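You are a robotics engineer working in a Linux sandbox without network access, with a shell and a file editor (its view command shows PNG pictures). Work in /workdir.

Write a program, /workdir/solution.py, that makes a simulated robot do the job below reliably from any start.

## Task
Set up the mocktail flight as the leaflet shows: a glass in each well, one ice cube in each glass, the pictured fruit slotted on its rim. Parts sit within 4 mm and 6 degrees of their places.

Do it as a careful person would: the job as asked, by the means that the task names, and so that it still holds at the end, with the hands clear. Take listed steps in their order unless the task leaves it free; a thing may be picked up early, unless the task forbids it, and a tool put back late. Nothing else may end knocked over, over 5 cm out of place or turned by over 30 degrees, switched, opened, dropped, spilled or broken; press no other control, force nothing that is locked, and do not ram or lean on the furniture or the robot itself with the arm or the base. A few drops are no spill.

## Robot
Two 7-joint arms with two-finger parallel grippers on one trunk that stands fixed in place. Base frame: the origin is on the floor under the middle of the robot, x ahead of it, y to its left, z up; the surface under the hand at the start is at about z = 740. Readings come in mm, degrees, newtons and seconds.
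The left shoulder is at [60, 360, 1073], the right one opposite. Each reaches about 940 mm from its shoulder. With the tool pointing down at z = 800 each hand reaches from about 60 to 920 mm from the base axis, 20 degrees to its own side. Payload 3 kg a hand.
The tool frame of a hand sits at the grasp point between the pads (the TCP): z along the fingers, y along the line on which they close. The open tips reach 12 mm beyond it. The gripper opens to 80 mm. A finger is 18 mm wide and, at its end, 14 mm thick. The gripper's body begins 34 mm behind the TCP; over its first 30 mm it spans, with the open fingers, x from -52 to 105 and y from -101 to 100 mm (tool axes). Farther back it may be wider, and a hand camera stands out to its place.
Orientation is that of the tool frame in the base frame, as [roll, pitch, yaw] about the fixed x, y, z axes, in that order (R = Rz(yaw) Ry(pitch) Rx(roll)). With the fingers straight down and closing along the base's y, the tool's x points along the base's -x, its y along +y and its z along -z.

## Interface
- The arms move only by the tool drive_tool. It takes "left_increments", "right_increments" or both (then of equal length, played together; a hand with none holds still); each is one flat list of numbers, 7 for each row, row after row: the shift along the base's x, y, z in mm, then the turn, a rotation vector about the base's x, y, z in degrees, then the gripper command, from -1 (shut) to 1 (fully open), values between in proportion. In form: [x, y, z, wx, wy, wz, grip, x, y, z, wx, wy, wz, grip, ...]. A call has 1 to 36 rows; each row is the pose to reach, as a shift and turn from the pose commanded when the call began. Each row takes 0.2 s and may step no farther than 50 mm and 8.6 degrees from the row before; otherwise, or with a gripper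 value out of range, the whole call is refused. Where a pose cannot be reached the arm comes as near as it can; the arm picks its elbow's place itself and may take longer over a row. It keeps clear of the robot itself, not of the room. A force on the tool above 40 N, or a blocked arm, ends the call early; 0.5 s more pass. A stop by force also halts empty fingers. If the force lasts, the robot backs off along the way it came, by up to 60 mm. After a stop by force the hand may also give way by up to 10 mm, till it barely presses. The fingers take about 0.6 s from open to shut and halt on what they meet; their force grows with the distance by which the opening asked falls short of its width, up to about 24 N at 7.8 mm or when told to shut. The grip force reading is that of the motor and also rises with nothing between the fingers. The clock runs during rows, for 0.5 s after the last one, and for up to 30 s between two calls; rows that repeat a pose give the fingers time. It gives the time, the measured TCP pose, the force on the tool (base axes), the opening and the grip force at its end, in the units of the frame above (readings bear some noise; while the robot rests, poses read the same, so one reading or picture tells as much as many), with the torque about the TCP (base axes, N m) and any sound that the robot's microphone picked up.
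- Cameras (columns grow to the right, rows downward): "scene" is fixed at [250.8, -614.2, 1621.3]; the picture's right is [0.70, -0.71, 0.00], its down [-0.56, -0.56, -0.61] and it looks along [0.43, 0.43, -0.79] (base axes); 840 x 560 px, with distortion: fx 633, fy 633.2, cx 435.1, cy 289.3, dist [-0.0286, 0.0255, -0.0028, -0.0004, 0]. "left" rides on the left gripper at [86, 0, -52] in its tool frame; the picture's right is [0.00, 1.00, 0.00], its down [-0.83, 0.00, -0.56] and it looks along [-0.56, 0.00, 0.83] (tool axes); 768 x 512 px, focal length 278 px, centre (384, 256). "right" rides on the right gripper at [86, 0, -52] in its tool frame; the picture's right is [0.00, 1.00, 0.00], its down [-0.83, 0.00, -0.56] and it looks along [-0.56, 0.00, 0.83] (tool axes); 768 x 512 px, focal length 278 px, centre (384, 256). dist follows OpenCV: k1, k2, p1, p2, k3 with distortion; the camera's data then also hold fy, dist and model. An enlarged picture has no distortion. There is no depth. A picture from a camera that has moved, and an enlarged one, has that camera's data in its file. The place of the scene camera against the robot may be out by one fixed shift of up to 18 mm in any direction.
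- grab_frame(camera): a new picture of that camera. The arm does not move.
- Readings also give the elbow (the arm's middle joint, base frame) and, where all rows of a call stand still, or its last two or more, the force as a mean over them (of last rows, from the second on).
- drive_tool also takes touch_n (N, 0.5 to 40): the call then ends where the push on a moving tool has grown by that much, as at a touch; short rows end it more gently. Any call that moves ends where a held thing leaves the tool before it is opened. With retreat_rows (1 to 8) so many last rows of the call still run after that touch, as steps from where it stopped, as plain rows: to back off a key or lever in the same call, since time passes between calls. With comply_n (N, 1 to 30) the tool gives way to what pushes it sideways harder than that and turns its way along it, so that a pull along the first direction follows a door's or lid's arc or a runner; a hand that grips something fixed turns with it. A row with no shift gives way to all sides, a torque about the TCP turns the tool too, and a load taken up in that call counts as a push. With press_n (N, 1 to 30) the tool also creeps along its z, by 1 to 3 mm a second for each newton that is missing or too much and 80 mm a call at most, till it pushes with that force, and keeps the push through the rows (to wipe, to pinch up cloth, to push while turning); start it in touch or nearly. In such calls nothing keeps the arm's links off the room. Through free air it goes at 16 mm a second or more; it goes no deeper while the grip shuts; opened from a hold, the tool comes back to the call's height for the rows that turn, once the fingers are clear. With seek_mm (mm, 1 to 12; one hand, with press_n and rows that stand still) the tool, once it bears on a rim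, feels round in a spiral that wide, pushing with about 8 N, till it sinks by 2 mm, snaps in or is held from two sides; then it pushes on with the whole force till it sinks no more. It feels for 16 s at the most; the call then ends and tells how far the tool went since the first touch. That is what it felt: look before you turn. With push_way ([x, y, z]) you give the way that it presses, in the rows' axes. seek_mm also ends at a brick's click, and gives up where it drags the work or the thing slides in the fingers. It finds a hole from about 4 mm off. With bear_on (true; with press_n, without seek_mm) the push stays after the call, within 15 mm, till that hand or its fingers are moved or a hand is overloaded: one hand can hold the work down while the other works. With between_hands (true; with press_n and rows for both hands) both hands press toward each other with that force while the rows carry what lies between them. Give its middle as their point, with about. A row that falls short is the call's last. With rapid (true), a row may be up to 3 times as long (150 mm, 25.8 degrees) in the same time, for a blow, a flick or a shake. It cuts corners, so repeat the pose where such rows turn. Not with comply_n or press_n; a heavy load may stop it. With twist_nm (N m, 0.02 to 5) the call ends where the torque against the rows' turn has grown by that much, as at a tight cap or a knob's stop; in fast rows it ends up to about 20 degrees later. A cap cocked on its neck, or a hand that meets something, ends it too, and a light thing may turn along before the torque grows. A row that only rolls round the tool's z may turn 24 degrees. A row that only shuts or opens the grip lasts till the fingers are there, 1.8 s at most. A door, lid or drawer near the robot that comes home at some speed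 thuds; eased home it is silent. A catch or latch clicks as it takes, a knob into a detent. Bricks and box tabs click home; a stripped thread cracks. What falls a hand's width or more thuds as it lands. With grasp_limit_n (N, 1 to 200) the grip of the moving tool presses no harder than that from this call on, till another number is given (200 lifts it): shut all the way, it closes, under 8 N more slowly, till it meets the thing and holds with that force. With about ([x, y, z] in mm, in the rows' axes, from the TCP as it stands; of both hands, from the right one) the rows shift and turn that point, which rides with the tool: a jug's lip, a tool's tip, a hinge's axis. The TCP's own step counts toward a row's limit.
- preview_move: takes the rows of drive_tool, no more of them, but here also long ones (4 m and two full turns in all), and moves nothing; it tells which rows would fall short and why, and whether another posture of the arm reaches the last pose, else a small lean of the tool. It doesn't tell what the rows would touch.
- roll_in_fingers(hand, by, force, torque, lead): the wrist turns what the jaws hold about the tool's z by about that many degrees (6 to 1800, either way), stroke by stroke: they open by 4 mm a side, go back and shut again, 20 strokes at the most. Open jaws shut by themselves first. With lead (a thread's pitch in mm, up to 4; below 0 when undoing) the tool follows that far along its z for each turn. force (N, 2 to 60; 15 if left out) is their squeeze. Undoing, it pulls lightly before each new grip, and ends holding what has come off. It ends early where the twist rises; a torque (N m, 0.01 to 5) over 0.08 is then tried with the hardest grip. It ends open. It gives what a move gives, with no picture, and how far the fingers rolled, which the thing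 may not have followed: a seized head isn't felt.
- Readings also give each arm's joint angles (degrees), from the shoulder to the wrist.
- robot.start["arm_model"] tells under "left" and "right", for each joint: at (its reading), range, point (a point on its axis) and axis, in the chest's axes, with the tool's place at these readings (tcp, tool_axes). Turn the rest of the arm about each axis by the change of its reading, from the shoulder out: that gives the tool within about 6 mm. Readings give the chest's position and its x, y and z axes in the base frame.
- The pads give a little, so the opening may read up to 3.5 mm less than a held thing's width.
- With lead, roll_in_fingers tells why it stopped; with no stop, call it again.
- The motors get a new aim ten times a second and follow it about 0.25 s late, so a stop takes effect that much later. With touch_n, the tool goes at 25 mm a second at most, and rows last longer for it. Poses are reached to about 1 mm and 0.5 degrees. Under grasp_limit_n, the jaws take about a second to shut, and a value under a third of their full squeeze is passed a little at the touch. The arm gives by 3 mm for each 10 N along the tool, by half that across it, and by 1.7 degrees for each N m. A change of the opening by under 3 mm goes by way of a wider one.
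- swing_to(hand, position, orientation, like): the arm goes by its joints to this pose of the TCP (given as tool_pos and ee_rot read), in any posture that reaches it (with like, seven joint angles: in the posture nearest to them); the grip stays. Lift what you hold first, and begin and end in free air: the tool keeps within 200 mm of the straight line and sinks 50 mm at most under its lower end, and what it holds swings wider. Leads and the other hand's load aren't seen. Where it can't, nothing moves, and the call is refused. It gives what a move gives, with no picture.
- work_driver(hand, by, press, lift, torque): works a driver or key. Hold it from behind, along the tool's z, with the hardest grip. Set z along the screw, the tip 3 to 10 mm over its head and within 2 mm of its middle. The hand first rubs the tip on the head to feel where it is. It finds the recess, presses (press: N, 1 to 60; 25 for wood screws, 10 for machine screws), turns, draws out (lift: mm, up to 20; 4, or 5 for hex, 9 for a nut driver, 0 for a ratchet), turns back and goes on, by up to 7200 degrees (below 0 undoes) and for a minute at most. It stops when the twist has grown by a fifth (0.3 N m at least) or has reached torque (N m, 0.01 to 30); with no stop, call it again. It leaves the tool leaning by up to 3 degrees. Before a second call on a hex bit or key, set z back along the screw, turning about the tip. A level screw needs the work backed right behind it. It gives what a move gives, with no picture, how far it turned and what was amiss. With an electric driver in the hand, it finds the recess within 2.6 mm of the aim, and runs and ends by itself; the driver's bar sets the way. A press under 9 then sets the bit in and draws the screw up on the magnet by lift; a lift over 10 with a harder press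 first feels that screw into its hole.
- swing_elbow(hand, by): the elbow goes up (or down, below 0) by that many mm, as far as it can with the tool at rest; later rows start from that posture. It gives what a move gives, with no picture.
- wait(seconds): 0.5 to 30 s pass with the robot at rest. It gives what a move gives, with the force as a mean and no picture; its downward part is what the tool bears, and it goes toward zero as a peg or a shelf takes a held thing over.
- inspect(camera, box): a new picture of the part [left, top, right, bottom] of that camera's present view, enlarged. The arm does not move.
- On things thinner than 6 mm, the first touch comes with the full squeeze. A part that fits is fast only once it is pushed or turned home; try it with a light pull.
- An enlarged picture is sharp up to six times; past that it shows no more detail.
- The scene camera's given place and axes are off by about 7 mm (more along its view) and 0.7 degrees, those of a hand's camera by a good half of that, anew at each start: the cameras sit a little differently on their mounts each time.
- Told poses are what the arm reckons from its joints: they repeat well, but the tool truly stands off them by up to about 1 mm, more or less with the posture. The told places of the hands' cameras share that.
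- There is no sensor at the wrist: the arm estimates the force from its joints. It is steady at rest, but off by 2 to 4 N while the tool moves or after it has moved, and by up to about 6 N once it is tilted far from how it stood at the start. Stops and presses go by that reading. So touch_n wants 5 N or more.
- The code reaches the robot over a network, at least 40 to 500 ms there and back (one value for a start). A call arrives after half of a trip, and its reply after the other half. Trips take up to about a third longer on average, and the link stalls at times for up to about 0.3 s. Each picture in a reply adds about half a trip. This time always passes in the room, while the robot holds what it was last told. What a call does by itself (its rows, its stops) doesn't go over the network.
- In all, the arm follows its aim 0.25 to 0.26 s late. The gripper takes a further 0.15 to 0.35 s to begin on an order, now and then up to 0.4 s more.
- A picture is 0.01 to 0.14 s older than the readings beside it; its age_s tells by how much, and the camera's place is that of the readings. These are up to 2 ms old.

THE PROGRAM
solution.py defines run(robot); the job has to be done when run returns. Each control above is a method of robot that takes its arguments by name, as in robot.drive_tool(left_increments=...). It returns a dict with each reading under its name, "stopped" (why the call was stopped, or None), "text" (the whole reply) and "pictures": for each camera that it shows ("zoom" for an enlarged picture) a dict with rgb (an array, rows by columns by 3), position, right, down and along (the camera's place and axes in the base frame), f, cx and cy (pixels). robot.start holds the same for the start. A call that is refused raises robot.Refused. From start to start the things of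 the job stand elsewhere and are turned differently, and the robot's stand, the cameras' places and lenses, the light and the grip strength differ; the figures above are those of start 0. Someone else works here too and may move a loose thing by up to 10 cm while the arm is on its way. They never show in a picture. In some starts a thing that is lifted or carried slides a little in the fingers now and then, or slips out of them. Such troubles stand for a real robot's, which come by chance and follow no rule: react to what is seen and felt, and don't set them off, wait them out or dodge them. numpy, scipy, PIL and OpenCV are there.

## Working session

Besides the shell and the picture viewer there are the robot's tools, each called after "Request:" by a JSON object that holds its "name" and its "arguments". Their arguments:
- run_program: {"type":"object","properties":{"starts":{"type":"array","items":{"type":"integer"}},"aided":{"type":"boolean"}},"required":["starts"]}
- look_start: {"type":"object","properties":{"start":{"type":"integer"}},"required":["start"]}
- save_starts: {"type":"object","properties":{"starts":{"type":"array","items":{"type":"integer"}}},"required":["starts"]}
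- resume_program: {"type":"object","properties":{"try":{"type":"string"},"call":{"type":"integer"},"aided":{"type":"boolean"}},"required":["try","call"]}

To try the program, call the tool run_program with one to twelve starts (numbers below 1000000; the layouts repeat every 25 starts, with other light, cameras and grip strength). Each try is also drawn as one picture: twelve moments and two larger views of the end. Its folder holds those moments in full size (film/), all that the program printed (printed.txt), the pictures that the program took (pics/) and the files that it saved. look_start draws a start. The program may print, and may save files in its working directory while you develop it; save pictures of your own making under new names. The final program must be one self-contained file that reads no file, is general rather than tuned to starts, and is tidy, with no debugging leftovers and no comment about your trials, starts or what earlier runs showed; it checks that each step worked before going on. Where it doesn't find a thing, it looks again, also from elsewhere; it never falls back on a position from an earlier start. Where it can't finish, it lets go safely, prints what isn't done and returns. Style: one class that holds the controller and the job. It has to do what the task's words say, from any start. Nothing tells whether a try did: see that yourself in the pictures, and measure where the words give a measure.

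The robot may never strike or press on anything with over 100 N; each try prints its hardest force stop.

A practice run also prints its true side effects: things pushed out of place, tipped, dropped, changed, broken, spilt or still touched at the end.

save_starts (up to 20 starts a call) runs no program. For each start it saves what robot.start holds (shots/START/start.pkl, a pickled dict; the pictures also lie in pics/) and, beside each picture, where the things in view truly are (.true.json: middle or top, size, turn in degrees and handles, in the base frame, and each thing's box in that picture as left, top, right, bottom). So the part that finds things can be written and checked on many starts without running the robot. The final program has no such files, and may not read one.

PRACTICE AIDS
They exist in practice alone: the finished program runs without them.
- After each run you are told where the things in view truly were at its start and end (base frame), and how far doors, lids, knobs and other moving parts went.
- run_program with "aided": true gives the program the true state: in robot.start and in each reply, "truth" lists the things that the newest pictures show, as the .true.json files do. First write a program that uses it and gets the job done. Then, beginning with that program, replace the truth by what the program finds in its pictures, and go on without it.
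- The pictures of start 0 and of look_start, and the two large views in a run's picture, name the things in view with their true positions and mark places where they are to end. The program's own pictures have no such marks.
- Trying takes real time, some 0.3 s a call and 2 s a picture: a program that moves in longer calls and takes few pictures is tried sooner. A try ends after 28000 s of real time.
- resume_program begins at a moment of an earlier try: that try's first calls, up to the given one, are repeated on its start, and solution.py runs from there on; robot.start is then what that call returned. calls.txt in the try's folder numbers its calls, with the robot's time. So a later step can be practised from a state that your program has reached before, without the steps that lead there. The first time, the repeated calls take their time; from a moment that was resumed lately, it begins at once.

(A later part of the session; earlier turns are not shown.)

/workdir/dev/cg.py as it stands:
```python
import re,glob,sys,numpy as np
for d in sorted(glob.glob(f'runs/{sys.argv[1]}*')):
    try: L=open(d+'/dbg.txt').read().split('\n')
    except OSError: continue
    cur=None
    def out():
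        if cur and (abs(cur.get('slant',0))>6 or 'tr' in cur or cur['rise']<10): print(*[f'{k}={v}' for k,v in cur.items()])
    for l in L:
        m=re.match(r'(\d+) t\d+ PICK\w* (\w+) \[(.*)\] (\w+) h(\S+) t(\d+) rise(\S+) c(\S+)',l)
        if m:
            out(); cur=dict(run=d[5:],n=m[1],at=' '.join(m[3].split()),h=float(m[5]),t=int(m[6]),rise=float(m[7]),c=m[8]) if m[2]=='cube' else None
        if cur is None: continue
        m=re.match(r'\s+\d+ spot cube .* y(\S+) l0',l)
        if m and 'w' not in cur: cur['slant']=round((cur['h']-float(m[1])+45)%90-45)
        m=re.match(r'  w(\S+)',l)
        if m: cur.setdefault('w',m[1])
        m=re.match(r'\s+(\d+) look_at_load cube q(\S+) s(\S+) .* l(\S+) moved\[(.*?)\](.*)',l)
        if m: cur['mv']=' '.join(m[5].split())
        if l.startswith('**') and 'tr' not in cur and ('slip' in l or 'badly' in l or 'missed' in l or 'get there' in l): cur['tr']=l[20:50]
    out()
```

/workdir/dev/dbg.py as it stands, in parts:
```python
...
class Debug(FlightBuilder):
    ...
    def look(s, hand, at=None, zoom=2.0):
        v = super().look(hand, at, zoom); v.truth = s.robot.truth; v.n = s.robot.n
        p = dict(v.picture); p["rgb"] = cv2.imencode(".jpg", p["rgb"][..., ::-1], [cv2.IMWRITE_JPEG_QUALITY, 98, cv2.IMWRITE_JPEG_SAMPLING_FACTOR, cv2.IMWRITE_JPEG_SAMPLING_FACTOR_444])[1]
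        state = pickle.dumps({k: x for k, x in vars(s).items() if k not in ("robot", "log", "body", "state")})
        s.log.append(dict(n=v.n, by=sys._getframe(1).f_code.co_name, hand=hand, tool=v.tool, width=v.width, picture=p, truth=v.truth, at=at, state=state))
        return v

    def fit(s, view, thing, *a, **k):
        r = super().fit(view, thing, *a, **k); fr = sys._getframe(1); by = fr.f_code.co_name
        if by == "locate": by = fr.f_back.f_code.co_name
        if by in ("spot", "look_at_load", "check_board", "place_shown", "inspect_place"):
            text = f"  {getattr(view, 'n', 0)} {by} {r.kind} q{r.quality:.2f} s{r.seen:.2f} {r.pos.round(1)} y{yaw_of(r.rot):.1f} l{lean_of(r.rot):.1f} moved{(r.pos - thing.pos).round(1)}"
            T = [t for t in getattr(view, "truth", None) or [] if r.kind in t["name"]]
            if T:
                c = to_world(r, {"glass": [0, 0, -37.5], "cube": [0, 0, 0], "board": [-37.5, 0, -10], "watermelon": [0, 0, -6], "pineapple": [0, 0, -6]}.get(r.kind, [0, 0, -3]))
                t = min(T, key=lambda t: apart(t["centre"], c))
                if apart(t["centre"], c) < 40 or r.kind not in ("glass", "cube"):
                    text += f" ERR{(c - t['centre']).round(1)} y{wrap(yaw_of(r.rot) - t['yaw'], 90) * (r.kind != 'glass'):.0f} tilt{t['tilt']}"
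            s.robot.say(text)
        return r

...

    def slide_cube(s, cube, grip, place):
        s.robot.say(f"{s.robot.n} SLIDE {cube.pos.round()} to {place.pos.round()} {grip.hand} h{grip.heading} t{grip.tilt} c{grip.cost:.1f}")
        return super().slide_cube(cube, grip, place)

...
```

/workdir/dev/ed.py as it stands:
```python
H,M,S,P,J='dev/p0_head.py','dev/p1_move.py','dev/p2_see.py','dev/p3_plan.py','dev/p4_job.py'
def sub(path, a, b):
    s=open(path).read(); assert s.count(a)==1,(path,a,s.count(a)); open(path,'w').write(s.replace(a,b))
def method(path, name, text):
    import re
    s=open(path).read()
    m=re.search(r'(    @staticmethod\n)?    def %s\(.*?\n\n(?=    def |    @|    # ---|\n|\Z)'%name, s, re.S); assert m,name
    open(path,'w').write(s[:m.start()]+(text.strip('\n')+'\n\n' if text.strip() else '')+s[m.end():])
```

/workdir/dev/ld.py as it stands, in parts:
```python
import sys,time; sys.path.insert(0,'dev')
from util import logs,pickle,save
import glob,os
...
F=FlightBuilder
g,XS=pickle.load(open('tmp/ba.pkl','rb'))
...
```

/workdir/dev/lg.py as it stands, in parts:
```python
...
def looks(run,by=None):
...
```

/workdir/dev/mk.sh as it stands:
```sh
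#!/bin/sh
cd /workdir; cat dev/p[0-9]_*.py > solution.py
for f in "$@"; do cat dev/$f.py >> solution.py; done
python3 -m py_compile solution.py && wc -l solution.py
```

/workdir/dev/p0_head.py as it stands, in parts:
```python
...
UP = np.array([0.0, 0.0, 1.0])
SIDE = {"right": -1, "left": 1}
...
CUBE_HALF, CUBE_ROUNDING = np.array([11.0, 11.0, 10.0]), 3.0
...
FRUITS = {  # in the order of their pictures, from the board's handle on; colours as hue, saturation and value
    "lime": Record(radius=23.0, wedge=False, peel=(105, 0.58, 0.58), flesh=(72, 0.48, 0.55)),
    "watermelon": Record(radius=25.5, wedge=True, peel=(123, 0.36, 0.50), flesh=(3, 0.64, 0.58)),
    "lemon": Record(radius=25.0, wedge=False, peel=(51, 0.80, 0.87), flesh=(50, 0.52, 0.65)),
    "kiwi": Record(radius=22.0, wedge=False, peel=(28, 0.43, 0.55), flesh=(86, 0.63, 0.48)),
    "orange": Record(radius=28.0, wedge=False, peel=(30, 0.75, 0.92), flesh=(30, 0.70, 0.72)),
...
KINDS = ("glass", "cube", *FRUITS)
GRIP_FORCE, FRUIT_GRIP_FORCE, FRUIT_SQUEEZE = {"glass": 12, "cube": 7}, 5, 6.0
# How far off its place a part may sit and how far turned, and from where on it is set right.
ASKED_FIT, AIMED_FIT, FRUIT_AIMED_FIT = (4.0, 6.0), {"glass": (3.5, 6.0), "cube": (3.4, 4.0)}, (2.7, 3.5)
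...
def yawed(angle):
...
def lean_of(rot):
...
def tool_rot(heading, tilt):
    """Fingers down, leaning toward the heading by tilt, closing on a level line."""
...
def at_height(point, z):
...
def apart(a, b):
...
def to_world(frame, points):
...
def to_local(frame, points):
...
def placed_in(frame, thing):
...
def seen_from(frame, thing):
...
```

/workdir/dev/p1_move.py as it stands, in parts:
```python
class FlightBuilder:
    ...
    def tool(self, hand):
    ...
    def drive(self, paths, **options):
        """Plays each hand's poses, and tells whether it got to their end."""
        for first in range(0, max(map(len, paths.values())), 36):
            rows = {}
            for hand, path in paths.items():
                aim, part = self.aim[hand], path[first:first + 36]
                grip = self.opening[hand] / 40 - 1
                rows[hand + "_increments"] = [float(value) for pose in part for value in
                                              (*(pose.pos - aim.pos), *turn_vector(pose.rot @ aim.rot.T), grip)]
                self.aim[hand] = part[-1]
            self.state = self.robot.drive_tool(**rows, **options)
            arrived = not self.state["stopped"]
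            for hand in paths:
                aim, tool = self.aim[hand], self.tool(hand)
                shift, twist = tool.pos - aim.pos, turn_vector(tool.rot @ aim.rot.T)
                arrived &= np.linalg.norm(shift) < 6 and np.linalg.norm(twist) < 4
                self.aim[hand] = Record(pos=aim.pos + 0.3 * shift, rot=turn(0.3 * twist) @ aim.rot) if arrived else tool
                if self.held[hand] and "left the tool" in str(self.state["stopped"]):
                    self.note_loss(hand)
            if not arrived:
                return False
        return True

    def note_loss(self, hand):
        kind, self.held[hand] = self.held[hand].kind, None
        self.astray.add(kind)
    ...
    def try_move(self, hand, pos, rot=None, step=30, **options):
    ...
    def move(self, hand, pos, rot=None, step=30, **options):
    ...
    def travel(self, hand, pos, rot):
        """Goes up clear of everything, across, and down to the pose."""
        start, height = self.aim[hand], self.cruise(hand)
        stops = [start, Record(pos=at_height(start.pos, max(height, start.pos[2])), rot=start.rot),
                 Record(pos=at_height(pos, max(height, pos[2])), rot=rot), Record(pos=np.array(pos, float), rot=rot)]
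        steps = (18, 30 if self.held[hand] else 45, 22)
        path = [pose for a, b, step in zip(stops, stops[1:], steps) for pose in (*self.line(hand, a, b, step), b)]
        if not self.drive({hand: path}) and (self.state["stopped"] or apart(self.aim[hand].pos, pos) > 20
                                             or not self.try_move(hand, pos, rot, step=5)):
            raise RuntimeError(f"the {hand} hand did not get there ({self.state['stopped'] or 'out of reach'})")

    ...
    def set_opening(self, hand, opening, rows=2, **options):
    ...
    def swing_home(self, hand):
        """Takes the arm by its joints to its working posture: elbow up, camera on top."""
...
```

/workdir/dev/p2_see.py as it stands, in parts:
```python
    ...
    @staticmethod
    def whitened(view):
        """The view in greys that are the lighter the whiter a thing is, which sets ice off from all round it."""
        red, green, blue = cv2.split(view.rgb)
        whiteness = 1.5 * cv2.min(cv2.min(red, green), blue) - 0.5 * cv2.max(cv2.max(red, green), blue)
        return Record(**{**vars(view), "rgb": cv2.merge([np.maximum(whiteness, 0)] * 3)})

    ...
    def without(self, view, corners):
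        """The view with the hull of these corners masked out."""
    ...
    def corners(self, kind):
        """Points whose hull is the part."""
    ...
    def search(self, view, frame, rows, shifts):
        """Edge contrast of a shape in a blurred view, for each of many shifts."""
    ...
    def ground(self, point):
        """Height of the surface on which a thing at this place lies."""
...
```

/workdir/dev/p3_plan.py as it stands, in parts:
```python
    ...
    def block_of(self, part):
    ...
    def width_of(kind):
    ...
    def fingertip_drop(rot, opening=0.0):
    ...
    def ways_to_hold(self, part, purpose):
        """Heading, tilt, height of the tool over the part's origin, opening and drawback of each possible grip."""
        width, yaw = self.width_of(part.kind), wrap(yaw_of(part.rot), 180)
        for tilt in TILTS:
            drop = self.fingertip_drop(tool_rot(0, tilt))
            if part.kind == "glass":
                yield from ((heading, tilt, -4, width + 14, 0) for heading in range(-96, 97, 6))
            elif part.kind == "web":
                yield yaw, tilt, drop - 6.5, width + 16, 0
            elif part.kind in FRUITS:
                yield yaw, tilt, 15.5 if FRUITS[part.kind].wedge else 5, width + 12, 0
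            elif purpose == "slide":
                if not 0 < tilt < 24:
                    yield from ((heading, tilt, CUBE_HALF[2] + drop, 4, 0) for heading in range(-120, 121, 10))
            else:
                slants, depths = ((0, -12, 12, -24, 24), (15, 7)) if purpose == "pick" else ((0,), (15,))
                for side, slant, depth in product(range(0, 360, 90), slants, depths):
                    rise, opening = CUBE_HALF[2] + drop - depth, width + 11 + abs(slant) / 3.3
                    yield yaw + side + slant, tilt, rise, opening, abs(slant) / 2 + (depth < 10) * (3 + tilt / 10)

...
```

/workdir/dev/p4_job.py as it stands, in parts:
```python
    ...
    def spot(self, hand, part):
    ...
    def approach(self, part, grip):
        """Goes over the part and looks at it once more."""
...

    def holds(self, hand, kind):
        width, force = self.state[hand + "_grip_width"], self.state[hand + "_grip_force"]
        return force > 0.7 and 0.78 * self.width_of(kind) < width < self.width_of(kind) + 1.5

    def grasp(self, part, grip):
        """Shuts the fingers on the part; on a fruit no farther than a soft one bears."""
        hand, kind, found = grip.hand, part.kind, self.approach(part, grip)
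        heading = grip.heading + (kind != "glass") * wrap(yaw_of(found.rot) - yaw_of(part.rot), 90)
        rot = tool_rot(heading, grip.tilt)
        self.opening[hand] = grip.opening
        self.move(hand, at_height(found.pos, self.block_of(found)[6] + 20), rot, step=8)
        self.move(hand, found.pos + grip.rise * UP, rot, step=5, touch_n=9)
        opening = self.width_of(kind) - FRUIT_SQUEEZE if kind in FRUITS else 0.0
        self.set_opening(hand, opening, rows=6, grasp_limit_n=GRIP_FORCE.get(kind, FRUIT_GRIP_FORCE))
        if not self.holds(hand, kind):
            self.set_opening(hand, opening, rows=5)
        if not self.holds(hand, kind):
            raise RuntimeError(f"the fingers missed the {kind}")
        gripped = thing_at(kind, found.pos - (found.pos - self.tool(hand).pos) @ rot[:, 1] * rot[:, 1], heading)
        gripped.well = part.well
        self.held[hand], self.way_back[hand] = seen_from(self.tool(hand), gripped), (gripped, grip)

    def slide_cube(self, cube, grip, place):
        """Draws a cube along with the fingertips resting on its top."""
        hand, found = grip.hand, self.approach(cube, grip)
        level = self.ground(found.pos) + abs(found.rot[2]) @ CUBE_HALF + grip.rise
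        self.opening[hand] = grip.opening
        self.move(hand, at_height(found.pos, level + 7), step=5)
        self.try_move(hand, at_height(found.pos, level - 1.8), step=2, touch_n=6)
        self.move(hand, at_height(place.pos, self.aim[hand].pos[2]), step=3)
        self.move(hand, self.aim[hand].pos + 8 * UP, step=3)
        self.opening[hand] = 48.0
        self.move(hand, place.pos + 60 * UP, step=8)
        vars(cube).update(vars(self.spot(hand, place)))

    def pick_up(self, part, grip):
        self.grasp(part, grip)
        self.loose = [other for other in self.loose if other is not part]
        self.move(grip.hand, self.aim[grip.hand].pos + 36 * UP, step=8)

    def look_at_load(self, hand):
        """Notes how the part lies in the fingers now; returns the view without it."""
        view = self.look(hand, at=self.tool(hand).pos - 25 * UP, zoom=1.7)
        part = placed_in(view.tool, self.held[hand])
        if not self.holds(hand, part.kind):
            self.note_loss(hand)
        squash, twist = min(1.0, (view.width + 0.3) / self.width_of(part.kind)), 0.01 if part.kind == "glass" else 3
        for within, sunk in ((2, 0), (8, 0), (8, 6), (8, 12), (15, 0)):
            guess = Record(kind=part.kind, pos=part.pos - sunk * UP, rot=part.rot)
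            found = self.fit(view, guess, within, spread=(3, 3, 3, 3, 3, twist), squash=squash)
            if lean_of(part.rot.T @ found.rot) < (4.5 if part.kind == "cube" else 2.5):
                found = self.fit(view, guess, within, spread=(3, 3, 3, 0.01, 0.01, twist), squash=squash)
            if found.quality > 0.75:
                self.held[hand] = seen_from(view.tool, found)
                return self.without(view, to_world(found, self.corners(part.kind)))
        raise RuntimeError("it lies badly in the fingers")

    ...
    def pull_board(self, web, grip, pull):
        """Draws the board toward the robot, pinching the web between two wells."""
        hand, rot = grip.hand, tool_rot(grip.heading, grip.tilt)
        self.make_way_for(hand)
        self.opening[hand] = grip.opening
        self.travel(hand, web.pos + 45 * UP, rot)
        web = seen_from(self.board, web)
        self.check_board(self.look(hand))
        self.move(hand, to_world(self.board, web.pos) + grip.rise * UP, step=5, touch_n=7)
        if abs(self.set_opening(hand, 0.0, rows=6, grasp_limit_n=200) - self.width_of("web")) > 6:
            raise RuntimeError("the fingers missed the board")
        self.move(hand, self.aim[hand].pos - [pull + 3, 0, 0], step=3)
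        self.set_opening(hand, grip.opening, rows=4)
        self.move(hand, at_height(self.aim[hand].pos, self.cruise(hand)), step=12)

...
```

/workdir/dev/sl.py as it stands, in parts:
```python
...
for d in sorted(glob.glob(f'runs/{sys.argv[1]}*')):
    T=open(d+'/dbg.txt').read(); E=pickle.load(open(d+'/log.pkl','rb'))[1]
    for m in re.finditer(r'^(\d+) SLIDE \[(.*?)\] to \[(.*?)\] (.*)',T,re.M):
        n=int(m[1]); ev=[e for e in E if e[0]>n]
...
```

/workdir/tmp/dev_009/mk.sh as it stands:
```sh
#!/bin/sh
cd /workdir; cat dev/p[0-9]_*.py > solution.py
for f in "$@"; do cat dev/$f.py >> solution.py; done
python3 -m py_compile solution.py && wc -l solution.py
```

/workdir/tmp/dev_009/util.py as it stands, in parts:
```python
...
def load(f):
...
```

Request:
{"name": "run_program", "arguments": {"starts": [88,57], "aided": true}}

```text
start 88: the program ran to its end; ended at 291 s after 132 calls; force stops 0; side effects: none; picture: runs/025_start88/film.png
truly, at the start (base frame, mm): flight board middle [869.0, -9.0, 750.0], turned -89.0 degrees; tasting glass middle [742.0, 25.0, 777.0], turned 30.0 degrees; small ice cube middle [563.0, -2.0, 750.0], turned 172.0 degrees; lime wheel middle [690.0, -96.0, 785.0], turned -84.0 degrees; tasting glass middle [590.0, 156.0, 777.0], turned 50.0 degrees; small ice cube middle [883.0, -380.0, 750.0], turned 10.0 degrees; watermelon wedge middle [619.0, -104.0, 782.0], turned -84.0 degrees; tasting glass middle [735.0, 242.0, 777.0], turned -94.0 degrees; small ice cube middle [824.0, -382.0, 750.0], turned -122.0 degrees; lemon wheel middle [708.0, -265.0, 785.0], turned -84.0 degrees; tasting glass middle [613.0, 341.0, 777.0], turned 66.0 degrees; small ice cube middle [556.0, -201.0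, 750.0], turned 87.0 degrees; kiwi slice middle [627.0, -188.0, 785.0], turned -84.0 degrees; tasting glass middle [854.0, 364.0, 777.0], turned 112.0 degrees; small ice cube middle [712.0, -364.0, 754.0], turned -110.0 degrees; orange wheel middle [636.0, -273.0, 785.0], turned -84.0 degrees
truly, at the end (base frame, mm): flight board middle [869.0, -9.0, 750.0], turned -89.0 degrees; tasting glass middle [742.0, 25.0, 777.0], turned 30.0 degrees; small ice cube middle [563.0, -2.0, 750.0], turned 172.0 degrees; lime wheel middle [690.0, -96.0, 785.0], turned -84.0 degrees; tasting glass middle [590.0, 156.0, 777.0], turned 50.0 degrees; small ice cube middle [883.0, -380.0, 750.0], turned 10.0 degrees; watermelon wedge middle [619.0, -104.0, 782.0], turned -84.0 degrees; tasting glass middle [735.0, 242.0, 777.0], turned -94.0 degrees; small ice cube middle [824.0, -382.0, 750.0], turned -122.0 degrees; lemon wheel middle [708.0, -265.0, 785.0], turned -84.0 degrees; tasting glass middle [613.0, 341.0, 777.0], turned 66.0 degrees; small ice cube middle [556.0, -201.0, 750.0], turned 87.0 degrees; kiwi slice middle [627.0, -188.0, 785.0], turned -84.0 degrees; tasting glass middle [854.0, 364.0, 777.0], turned 112.0 degrees; small ice cube middle [712.0, -364.0, 754.0], turned -110.0 degrees; orange wheel middle [636.0, -273.0, 785.0], turned -84.0 degrees
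1.0 43.6/1.3>43.6/1.1 36.1/4.7>35.9/3.3 41.6/1.9>41.6/2.1 40.0/1.0>39.9/1.3 40.0/1.6>40.0/1.1 41.1/1.6S>41.1/1.9 41.6/1.3>41.7/1.9 40.6/1.9>40.6/2.1 39.9/2.4>39.9/2.4 42.2/2.0>42.2/1.6 42.2/2.2>42.2/1.9 40.0/1.9>40.0/2.0 40.7/1.5>40.7/2.1 41.1/1.0>41.3/2.0
1.5 41.1/1.4>41.1/1.7 40.8/2.1>40.7/1.9 41.6/2.7>41.6/1.9 41.6/1.7>41.9/1.9 39.5/1.5>39.5/2.9 40.6/1.7>40.7/2.0 41.3/1.7>41.5/2.1 35.4/5.1>35.9/4.1 39.8/1.7>39.8/1.3 42.2/2.1>42.2/1.9 42.1/1.6>42.1/1.9 38.7/1.7>38.7/2.3 41.3/2.1>41.3/2.3 42.0/1.6>42.0/1.4
2.0 42.2/2.0>42.2/1.7 41.3/1.8>41.3/2.1 39.4/7.3>36.4/3.5 41.9/1.6>41.9/2.3 36.8/2.8>36.8/2.7 39.6/1.1>38.5/0.4 38.4/0.1>35.6/4.1 39.6/1.1>38.2/0.1 38.1/7.2>36.7/2.9 42.2/1.5>42.2/2.0 40.0/1.3>40.2/2.1 41.2/1.6>41.3/1.9 40.0/2.3>40.0/2.2 39.8/2.5>39.6/2.1
42.6/0.1

start 57: the program ran to its end; ended at 303 s after 132 calls; force stops 0; side effects: kiwi garnish broken; picture: runs/025_start57/film.png
truly, at the start (base frame, mm): flight board middle [863.0, 9.0, 750.0], turned -97.0 degrees; tasting glass middle [677.0, 229.0, 777.0], turned 89.0 degrees; small ice cube middle [816.0, -440.0, 750.0], turned 94.0 degrees; lime wheel middle [677.0, -68.0, 785.0], turned -104.0 degrees; tasting glass middle [586.0, 387.0, 777.0], turned 44.0 degrees; small ice cube middle [557.0, -479.0, 750.0], turned -130.0 degrees; watermelon wedge middle [607.0, -50.0, 782.0], turned -104.0 degrees; tasting glass middle [870.0, 402.0, 777.0], turned 125.0 degrees; small ice cube middle [631.0, -479.0, 750.0], turned -44.0 degrees; lemon wheel middle [636.0, -233.0, 785.0], turned -104.0 degrees; tasting glass middle [732.0, 379.0, 777.0], turned 51.0 degrees; small ice cube middle [680.0, -396.0, 754.0], turned 40.0 degrees; kiwi slice middle [586.0, -133.0,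 785.0], turned -104.0 degrees; tasting glass middle [617.0, 102.0, 777.0], turned -9.0 degrees; small ice cube middle [772.0, -367.0, 750.0], turned -50.0 degrees; orange wheel middle [566.0, -215.0, 785.0], turned -104.0 degrees
truly, at the end (base frame, mm): flight board middle [863.0, 9.0, 750.0], turned -97.0 degrees; tasting glass middle [677.0, 229.0, 777.0], turned 89.0 degrees; small ice cube middle [816.0, -440.0, 750.0], turned 94.0 degrees; lime wheel middle [677.0, -68.0, 785.0], turned -104.0 degrees; tasting glass middle [586.0, 387.0, 777.0], turned 44.0 degrees; small ice cube middle [557.0, -479.0, 750.0], turned -130.0 degrees; watermelon wedge middle [607.0, -50.0, 782.0], turned -104.0 degrees; tasting glass middle [870.0, 402.0, 777.0], turned 125.0 degrees; small ice cube middle [631.0, -479.0, 750.0], turned -44.0 degrees; lemon wheel middle [636.0, -233.0, 785.0], turned -104.0 degrees; tasting glass middle [732.0, 379.0, 777.0], turned 51.0 degrees; small ice cube middle [680.0, -396.0, 754.0], turned 40.0 degrees; kiwi slice middle [586.0, -133.0, 785.0], turned -104.0 degrees; tasting glass middle [617.0, 102.0, 777.0], turned -9.0 degrees; small ice cube middle [772.0, -367.0, 750.0], turned -50.0 degrees; orange wheel middle [566.0, -215.0, 785.0], turned -104.0 degrees
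1.0 43.4/1.0>43.0/0.9 42.7/1.5>42.7/1.5 43.4/1.1>43.4/2.2 43.4/1.5>43.4/1.7 43.8/1.5>43.8/1.2 43.8/1.9>43.8/2.2 41.3/0.9>41.3/1.7 39.2/1.6>39.2/1.2 40.2/1.6>40.2/1.2 41.3/2.6S>41.3/1.8 41.6/0.7>41.6/0.8 44.4/0.2S>34.3/8.7 38.8/1.5>38.8/0.9 40.6/1.7>40.6/1.9
1.5 40.9/2.0>40.9/2.1 38.8/0.8>38.8/1.3 39.2/2.8>39.2/1.6 38.5/1.2>38.5/1.1 38.5/1.5>38.5/1.5 39.2/1.6>39.2/2.2 40.2/2.0>40.6/2.8 38.8/1.2>38.8/1.3 41.3/0.7>41.3/1.5 39.2/1.4>39.2/2.3 38.8/0.6>38.8/1.2 41.3/1.0>41.3/1.3 38.8/2.0>38.8/1.1 40.2/1.2>40.2/2.0
2.0 38.5/1.6>33.9/0.4 38.5/2.4>38.5/2.7 35.3/4.1>35.3/3.7 39.2/2.2>38.8/1.7 36.4/4.1>33.2/0.6 37.4/1.7S>37.1/1.3 35.0/3.4>35.0/3.6 37.4/10.4>35.0/3.2 40.2/2.5>40.2/2.0 38.5/2.0>38.5/2.2 37.4/1.9>37.4/1.1 35.7/2.4>35.7/2.6 34.6/3.3>34.6/3.7 38.1/1.6>38.1/2.2
43.0/0.1
```

```bash
cd /workdir && python - <<'E'
import pickle,numpy as np
for st,n in ((83,312),(83,347),(85,265),(85,301),(89,293),(82,324)):
    E=pickle.load(open(f'runs/022_start{st}/log.pkl','rb'))[1]; ev=[e for e in E if e[0]>n]; k=[i for i,e in enumerate(ev[:8]) if 'touch_n' in e[2]][0]
    print(st,n,*[f"{e[3]['right_tool_pos']}F{e[3]['right_contact_force']}w{e[3]['right_grip_width']}".replace(' ','') for e in ev[k-1:k+3]])
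E
```

```text
83 312 [540.2,-461.7,781.1]F[2.7,-0.2,-0.2]w32.6 [540.7,-462.4,775.1]F[1.5,-0.2,-0.9]w3.8 [539.9,-431.3,775.6]F[-0.4,-1.4,0.1]w3.8 [540.8,-431.6,782.9]F[2.2,-0.6,-0.8]w3.8
83 347 [539.2,-451.1,781.2]F[1.0,-1.4,-0.3]w32.6 [539.2,-450.9,775.0]F[-0.9,-0.1,5.3]w7.4 [538.0,-438.2,774.8]F[1.6,-1.4,3.4]w4.2 [537.4,-437.5,780.7]F[0.8,-2.9,-0.6]w3.8
85 265 [820.2,-361.8,781.6]F[0.3,0.6,-0.5]w31.5 [820.3,-360.9,774.5]F[0.1,-0.6,2.9]w5.3 [826.2,-373.1,774.7]F[-0.7,1.4,2.3]w5.3 [826.4,-373.9,780.8]F[-0.9,0.4,-1.9]w5.3
85 301 [823.8,-361.9,781.9]F[0.6,-2.2,-0.8]w29.6 [824.8,-362.4,774.4]F[-0.1,-0.8,2.6]w0.0 [831.3,-374.8,774.5]F[-1.0,1.5,2.7]w4.2 [830.8,-374.8,780.6]F[-1.8,1.9,-0.9]w4.2
89 293 [860.8,-586.5,781.7]F[0.6,0.3,1.7]w33.9 [860.4,-586.3,774.3]F[0.6,0.8,4.2]w8.3 [809.2,-584.5,774.3]F[3.5,-0.6,4.6]w3.0 [809.6,-584.8,781.2]F[1.7,0.2,-0.1]w3.0
82 324 [680.8,-396.1,785.7]F[-1.2,0.2,0.3]w33.7 [681.0,-395.7,779.0]F[-2.1,0.0,2.4]w11.0 [679.7,-381.2,778.8]F[0.1,-1.9,2.8]w5.7 [680.1,-381.1,785.2]F[0.0,0.5,-1.1]w5.7
```

```bash
cd /workdir && cat > dev/x2.py <<'E'


def build(s):
    hand='right'
    for h in SIDE: s.swing_home(h)
    home=np.array([665.,-470,750])
    def cube(p):
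        s.robot.grab_frame(camera=hand)
        c=min([t for t in s.robot.truth if 'cube' in t['name']],key=lambda c:apart(c['centre'],p))
        return np.array(c['centre'],float),c['yaw']
    s.travel(hand,home+100*UP,tool_rot(-10,29)); p,yaw=cube(home)
    for tilt,op,depth,step in ((29,4,1.8,3),(29,4,3.5,3),(29,0,1.8,3),(29,10,1.8,3),(29,14,2.5,3),(34,4,1.8,3),(40,4,1.8,3),(0,4,1.8,3),(29,4,1.8,1.2)):
        r=[]
        for a in (-90,90,0,180,-45,135):
            rot=tool_rot(-10,tilt); d=yawed(a-10)[:,0]; s.opening[hand]=op; z=760+s.fingertip_drop(rot)
            s.try_move(hand,at_height(p,z+7),rot,step=5)
            if a==-90: s.set_opening(hand,op,rows=5); p,yaw=cube(p); s.try_move(hand,at_height(p,z+7),rot,step=5)
            s.try_move(hand,at_height(p,z-depth),step=2); F=s.state['right_contact_force'][2]
            s.try_move(hand,at_height(p+25*d,z-depth),step=step); s.try_move(hand,s.aim[hand].pos+10*UP,step=4)
            q,y=cube(p); r.append(f"{a}:F{F:.0f} {(q-p)@d:.0f}"); p,yaw=q,y
        print(tilt,op,depth,step,'|',' '.join(r),p,yaw)
Debug.build=build
E
sh dev/mk.sh dbg x2
```

```text
1630 solution.py
```

Request:
{"name": "run_program", "arguments": {"starts": [85], "aided": true}}

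```text
start 85: the program ran to its end; ended at 392 s after 301 calls; force stops 0; side effects: none; picture: runs/026_start85/film.png
truly, at the start (base frame, mm): flight board middle [894.0, 150.0, 750.0], turned -89.0 degrees; tasting glass middle [665.0, 420.0, 777.0], turned -11.0 degrees; small ice cube middle [667.0, 58.0, 750.0], turned 132.0 degrees; lime wheel middle [721.0, -5.0, 785.0], turned -90.0 degrees; tasting glass middle [763.0, 204.0, 777.0], turned -66.0 degrees; small ice cube middle [594.0, -106.0, 750.0], turned 104.0 degrees; watermelon wedge middle [649.0, -5.0, 782.0], turned -90.0 degrees; tasting glass middle [772.0, 635.0, 777.0], turned -155.0 degrees; small ice cube middle [820.0, -361.0, 750.0], turned 38.0 degrees; lemon wheel middle [721.0, -175.0, 785.0], turned -90.0 degrees; tasting glass middle [749.0, 116.0, 777.0], turned 27.0 degrees; small ice cube middle [652.0, -432.0, 750.0], turned 4.0 degrees; kiwi slice middle [649.0, -90.0, 785.0], turned -90.0 degrees; tasting glass middle [660.0, 122.0, 777.0], turned -85.0 degrees; small ice cube middle [583.0, -322.0, 750.0], turned 169.0 degrees; orange wheel middle [649.0, -175.0, 785.0], turned -90.0 degrees
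truly, at the end (base frame, mm): flight board middle [894.0, 150.0, 750.0], turned -89.0 degrees; tasting glass middle [665.0, 420.0, 777.0], turned -11.0 degrees; small ice cube middle [667.0, 58.0, 750.0], turned 132.0 degrees; lime wheel middle [721.0, -5.0, 785.0], turned -90.0 degrees; tasting glass middle [763.0, 204.0, 777.0], turned -66.0 degrees; small ice cube middle [594.0, -106.0, 750.0], turned 104.0 degrees; watermelon wedge middle [649.0, -5.0, 782.0], turned -90.0 degrees; tasting glass middle [772.0, 635.0, 777.0], turned -155.0 degrees; small ice cube middle [820.0, -361.0, 750.0], turned 38.0 degrees; lemon wheel middle [721.0, -175.0, 785.0], turned -90.0 degrees; tasting glass middle [749.0, 116.0, 777.0], turned 27.0 degrees; small ice cube middle [631.0, -423.0, 750.0], turned 4.0 degrees; kiwi slice middle [649.0, -90.0, 785.0], turned -90.0 degrees; tasting glass middle [660.0, 122.0, 777.0], turned -85.0 degrees; small ice cube middle [583.0, -322.0, 750.0], turned 169.0 degrees; orange wheel middle [649.0, -175.0, 785.0], turned -90.0 degrees
29 4 1.8 3 | -90:F5 25 90:F5 25 0:F1 23 180:F2 25 -45:F3 24 135:F4 26 [ 650. -429.  750.] 4.0
29 4 3.5 3 | -90:F8 25 90:F9 25 0:F8 24 180:F9 25 -45:F10 24 135:F10 26 [ 648. -428.  750.] 4.0
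29 0 1.8 3 | -90:F6 25 90:F3 24 0:F4 25 180:F3 26 -45:F4 24 135:F3 26 [ 645. -427.  750.] 4.0
29 10 1.8 3 | -90:F4 25 90:F6 25 0:F4 25 180:F4 26 -45:F5 25 135:F5 26 [ 642. -427.  750.] 4.0
29 14 2.5 3 | -90:F6 25 90:F7 25 0:F7 24 180:F5 25 -45:F4 24 135:F8 25 [ 639. -428.  750.] 4.0
34 4 1.8 3 | -90:F4 25 90:F2 25 0:F3 24 180:F2 26 -45:F5 24 135:F2 25 [ 636. -427.  750.] 4.0
40 4 1.8 3 | -90:F1 0 90:F-1 6 0:F-0 0 180:F0 0 -45:F-1 0 135:F-2 0 [ 636. -421.  750.] 4.0
0 4 1.8 3 | -90:F6 25 90:F4 25 0:F4 25 180:F2 25 -45:F5 24 135:F4 25 [ 634. -423.  750.] 4.0
29 4 1.8 1.2 | -90:F4 25 90:F4 24 0:F6 24 180:F4 25 -45:F4 25 135:F5 25 [ 631. -423.  750.] 4.0
```

```bash
cd /workdir && cat > tmp/e.py <<'E'
exec(open('dev/ed.py').read())
sub(H,'''GRIP_FORCE, FRUIT_GRIP_FORCE, FRUIT_SQUEEZE = {"glass": 12, "cube": 7}, 5, 6.0
''','''GRIP_FORCE, FRUIT_GRIP_FORCE, FULL_FORCE = {"glass": 12, "cube": 7, "kiwi": 1}, 5, 200
''')
sub(M,'''                if self.held[hand] and "left the tool" in str(self.state["stopped"]):
                    self.note_loss(hand)
            if not arrived:
                return False
        return True
''','''            if not arrived:
                for hand in paths:
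                    self.check_hold(hand, settle=True)
                return False
        return True
''')
method(M,'note_loss','''
    def holds(self, hand, kind):
        return 0.72 * self.width_of(kind) < self.state[hand + "_grip_width"] < self.width_of(kind) + 1.5

    def check_hold(self, hand, settle=False):
        """Makes sure that the hand still has its load, after a stop by giving the fingers time to shut."""
        if self.held[hand] and settle:
            self.state = {**self.robot.wait(seconds=1.5), "stopped": self.state["stopped"]}
        if self.held[hand] and not self.holds(hand, self.held[hand].kind):
            kind, self.held[hand] = self.held[hand].kind, None
            self.astray.add(kind)
            raise RuntimeError(f"the {kind} slipped out of the fingers")
'''.replace('self.robot.wait(seconds=1.5)','self.robot.drive_tool(**{hand + "_increments": [0, 0, 0, 0, 0, 0, -1] * 8})').replace('            self.state = {**self.robot.drive_tool(**{hand + "_increments": [0, 0, 0, 0, 0, 0, -1] * 8}), "stopped"','            state = self.robot.drive_tool(**{hand + "_increments": [0, 0, 0, 0, 0, 0, -1] * 8})\n            self.state = {**state, "stopped"'))
sub(M,'''        if not self.drive({hand: path}) and (self.state["stopped"] or apart(self.aim[hand].pos, pos) > 20
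                                             or not self.try_move(hand, pos, rot, step=5)):
''','''        options = {} if self.held[hand] else {"grasp_limit_n": FULL_FORCE}
        if self.drive({hand: path}, **options):
            return
        if self.state["stopped"] or apart(self.aim[hand].pos, pos) > 20 or not self.try_move(hand, pos, rot, step=5):
''')
method(S,'whitened','''
    @staticmethod
    def whitened(view):
        """The view in greys that are the lighter the whiter a thing is, which sets ice off from all but glare."""
        red, green, blue = cv2.split(view.rgb)
        whiteness = 1.5 * cv2.min(cv2.min(red, green), blue) - 0.5 * cv2.max(cv2.max(red, green), blue)
        glare = cv2.erode(np.uint8(np.min(view.picture["rgb"], axis=-1) > 235), np.ones((9, 9)))
        return Record(**{**vars(view), "rgb": cv2.merge([np.maximum(whiteness, 0)] * 3), "free": view.free & (1 - glare)})
''')
method(J,'holds','')
sub(J,'''        """Shuts the fingers on the part; on a fruit no farther than a soft one bears."""
''','')
sub(J,'''        opening = self.width_of(kind) - FRUIT_SQUEEZE if kind in FRUITS else 0.0
        self.set_opening(hand, opening, rows=6, grasp_limit_n=GRIP_FORCE.get(kind, FRUIT_GRIP_FORCE))
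        if not self.holds(hand, kind):
            self.set_opening(hand, opening, rows=5)
''','''        self.set_opening(hand, 0.0, rows=7, grasp_limit_n=GRIP_FORCE.get(kind, FRUIT_GRIP_FORCE))
        if self.state["stopped"]:
            self.set_opening(hand, 0.0, rows=7)
''')
sub(J,'''        self.opening[hand] = grip.opening
        self.move(hand, at_height(found.pos, self.block_of(found)[6] + 20), rot, step=8)
''','''        self.set_opening(hand, grip.opening)
        self.move(hand, at_height(found.pos, self.block_of(found)[6] + 20), rot, step=8)
''')
method(J,'slide_cube','''
    def slide_cube(self, cube, grip, place):
        """Draws a cube along with the fingertips pressing lightly on its top."""
        hand, found = grip.hand, self.approach(cube, grip)
        level = self.ground(found.pos) + 2 * abs(found.rot[2]) @ CUBE_HALF - CUBE_HALF[2] + grip.rise
        self.set_opening(hand, grip.opening, rows=4)
        self.move(hand, at_height(found.pos, level + 5), step=5)
        unloaded = self.state[hand + "_contact_force"][2]
        for depth in (2, 3, 4):
            self.move(hand, at_height(found.pos, level - depth), step=2)
            if self.state[hand + "_contact_force"][2] > unloaded + 3.5:
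                break
        self.move(hand, at_height(place.pos, self.aim[hand].pos[2]), step=3)
        self.move(hand, self.aim[hand].pos + 8 * UP, step=3)
        self.opening[hand] = 60.0
        self.move(hand, place.pos + 60 * UP, step=8)
        vars(cube).update(vars(self.spot(hand, place)))
''')
sub(P,"CUBE_HALF[2] + drop, 4, 0)","CUBE_HALF[2] + drop, 6, 0)")
method(J,'look_at_load','''
    def load_shown(self, view):
        """The held part as the view shows it, or None."""
        part = placed_in(view.tool, self.held[view.hand])
        squash, twist = min(1.0, (view.width + 0.3) / self.width_of(part.kind)), 0.01 if part.kind == "glass" else 3
        for within, sunk in ((2, 0), (8, 0), (8, 6), (8, 12), (15, 0)):
            guess = Record(kind=part.kind, pos=part.pos - sunk * UP, rot=part.rot)
            found = self.fit(view, guess, within, spread=(3, 3, 3, 3, 3, twist), squash=squash)
            if lean_of(part.rot.T @ found.rot) < (4.5 if part.kind == "cube" else 2.5):
                found = self.fit(view, guess, within, spread=(3, 3, 3, 0.01, 0.01, twist), squash=squash)
            if found.quality > 0.75:
                return found
        return None

    def look_at_load(self, hand):
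        """Notes how the part lies in the fingers now, if need be against another background; returns the view without it."""
        start = self.aim[hand]
        self.check_hold(hand)
        for higher in (0, 35, 65):
            if higher:
                self.move(hand, start.pos + higher * UP, step=12)
            view = self.look(hand, at=self.tool(hand).pos - 25 * UP, zoom=1.7)
            found = self.load_shown(view)
            if found:
                self.held[hand] = seen_from(view.tool, found)
                if higher:
                    self.move(hand, start.pos, step=12)
                return self.without(view, to_world(found, self.corners(found.kind)))
        raise RuntimeError("it lies badly in the fingers")
''')
sub(J,"grasp_limit_n=200","grasp_limit_n=FULL_FORCE")
sub('dev/dbg.py','"look_at_load"','"load_shown"')
E
python tmp/e.py && sh dev/mk.sh dbg && sed -i 's/look_at_load/load_shown/' dev/cg.py dev/sm.py; export OMP_NUM_THREADS=1; cat > tmp/r.py <<'E'
exec(open('dev/lg.py').read())
for f,v in looks('022_start80',['look_at_load']):
    if f.held[v.hand].kind=='cube':
        r=f.load_shown(v); print(v.n,r and (round(r.quality,2),round(r.seen,2),(r.pos-placed_in(v.tool,f.held[v.hand]).pos).round(1)),end=' ')
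E
python tmp/r.py | sed 's/np.float64//g'
```

```text
1629 solution.py
141 ((1.0), (0.38), array([-0. , -0.1, -0.7])) 160 ((1.0), (0.42), array([ 0.5, -0. , -0.2])) 180 ((1.0), (0.38), array([ 0.3,  0. , -0.1])) 199 ((1.0), (0.41), array([ 0.1,  0.1, -1.3])) 218 ((1.0), (0.26), array([-0.6,  0.1, -1. ])) 261 ((0.86), (0.28), array([-0.3,  0. , -1.3])) 304 ((1.0), (0.28), array([ 0.3,  0.1, -0.6])) 347 ((0.95), (0.24), array([-1. ,  0.1, -1.3])) 390 ((0.79), (0.44), array([ 5.5,  2.3, -3.2])) 433 ((0.8), (0.22), array([1.3, 0.2, 1. ])) 
```

```bash
cd /workdir && export OMP_NUM_THREADS=1; cat > tmp/r.py <<'E'
exec(open('dev/lg.py').read())
import collections
R=collections.defaultdict(list)
for f,v in looks('022*',['look_at_load']):
    k=f.held[v.hand].kind; r=f.load_shown(v)
    if not r: print(v.run,v.n,k); continue
    R[k if k not in FRUITS else 'fruit'].append((r.quality,abs(seen_from(v.tool,r).pos[1]),apart(r.pos,placed_in(v.tool,f.held[v.hand]).pos)))
for k,v in R.items(): print(k,len(v),np.percentile(v,[0,2,5,50,95,98,100],axis=0).T.round(2).tolist())
E
timeout 570 python tmp/r.py
```

```text
runs/022_start88 508 kiwi
runs/022_start89 430 kiwi
glass 104 [[0.79, 0.93, 0.95, 1.0, 1.0, 1.0, 1.0], [0.0, 0.0, 0.01, 0.1, 0.26, 0.29, 0.32], [0.02, 0.02, 0.03, 0.29, 0.72, 0.98, 4.43]]
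cube 92 [[0.79, 0.85, 1.0, 1.0, 1.0, 1.0, 1.0], [0.0, 0.0, 0.01, 0.06, 0.11, 0.14, 2.33], [0.02, 0.04, 0.06, 0.18, 0.75, 1.66, 5.97]]
fruit 66 [[0.87, 0.89, 0.93, 0.98, 1.0, 1.0, 1.0], [0.01, 0.01, 0.01, 0.07, 0.2, 0.24, 0.48], [0.02, 0.08, 0.11, 0.52, 1.17, 1.46, 7.31]]
```

```bash
cd /workdir && python - <<'E'
exec(open('dev/ed.py').read())
sub(J,"            if found.quality > 0.75:\n","            if found.quality > 0.75 and abs(to_local(view.tool, found.pos)[1]) < 1.2:\n")
import pickle,re,glob,os,numpy as np
for d in sorted(glob.glob('runs/0*')):
    if not os.path.exists(d+'/dbg.txt') or d[5:8] not in ('012','016','022'): continue
    L=open(d+'/dbg.txt').read().split('\n'); last=None; k=0
    for l in L:
        if 'PICK_UP' in l: last=l; k+=1
        if 'left the tool' in l:
            a=np.array(re.search(r'\[(.*?)\]',last)[1].split(),float); b=np.array(eval(re.search(r'\[.*?\]',l)[0]))
            print(d[5:],'pick',k,last.split()[3],'moved',round(np.hypot(*(b-a)[:2])),'up',round(b[2]-a[2]),re.search(r'row \d+',l)[0],l.split('one')[-1][:60])
E
sh dev/mk.sh dbg
```

```text
012_start26 pick 17 watermelon moved 417 up 101 row 20  []
012_start29 pick 18 orange moved 1 up 4 row 3  []
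012_start37 pick 10 cube moved 0 up 47 row 5  []
016_start50 pick 21 kiwi moved 1 up 4 row 3  []
016_start57 pick 24 pineapple moved 205 up 53 row 6  []
016_start58 pick 8 cube moved 1 up 47 row 5  []
016_start58 pick 22 kiwi moved 1 up 40 row 5  []
016_start59 pick 9 cube moved 358 up 111 row 19  []
016_start59 pick 26 kiwi moved 329 up 56 row 2  []
016_start60 pick 9 cube moved 1 up 49 row 5  []
016_start62 pick 11 cube moved 1 up 49 row 2  []
016_start62 pick 12 cube moved 26 up 111 row 8  []
022_start77 pick 20 kiwi moved 1 up 4 row 6  []
022_start78 pick 7 cube moved 11 up 110 row 7  []
022_start78 pick 22 kiwi moved 1 up 4 row 6  []
022_start81 pick 18 kiwi moved 1 up 5 row 6  []
022_start81 pick 18 kiwi moved 1 up 5 row 5  []
022_start81 pick 18 kiwi moved 325 up 56 row 4  []
022_start82 pick 23 kiwi moved 1 up 3 row 6  []
022_start83 pick 19 kiwi moved 3 up 5 row 5  []
022_start86 pick 8 cube moved 60 up 108 row 9  []
022_start86 pick 12 cube moved 11 up 111 row 7  []
022_start88 pick 20 kiwi moved 2 up 5 row 6  []
022_start88 pick 21 kiwi moved 2 up 2 row 4  []
022_start89 pick 20 kiwi moved 1 up 5 row 6  []
022_start89 pick 21 kiwi moved 2 up 1 row 5  []
1629 solution.py
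```

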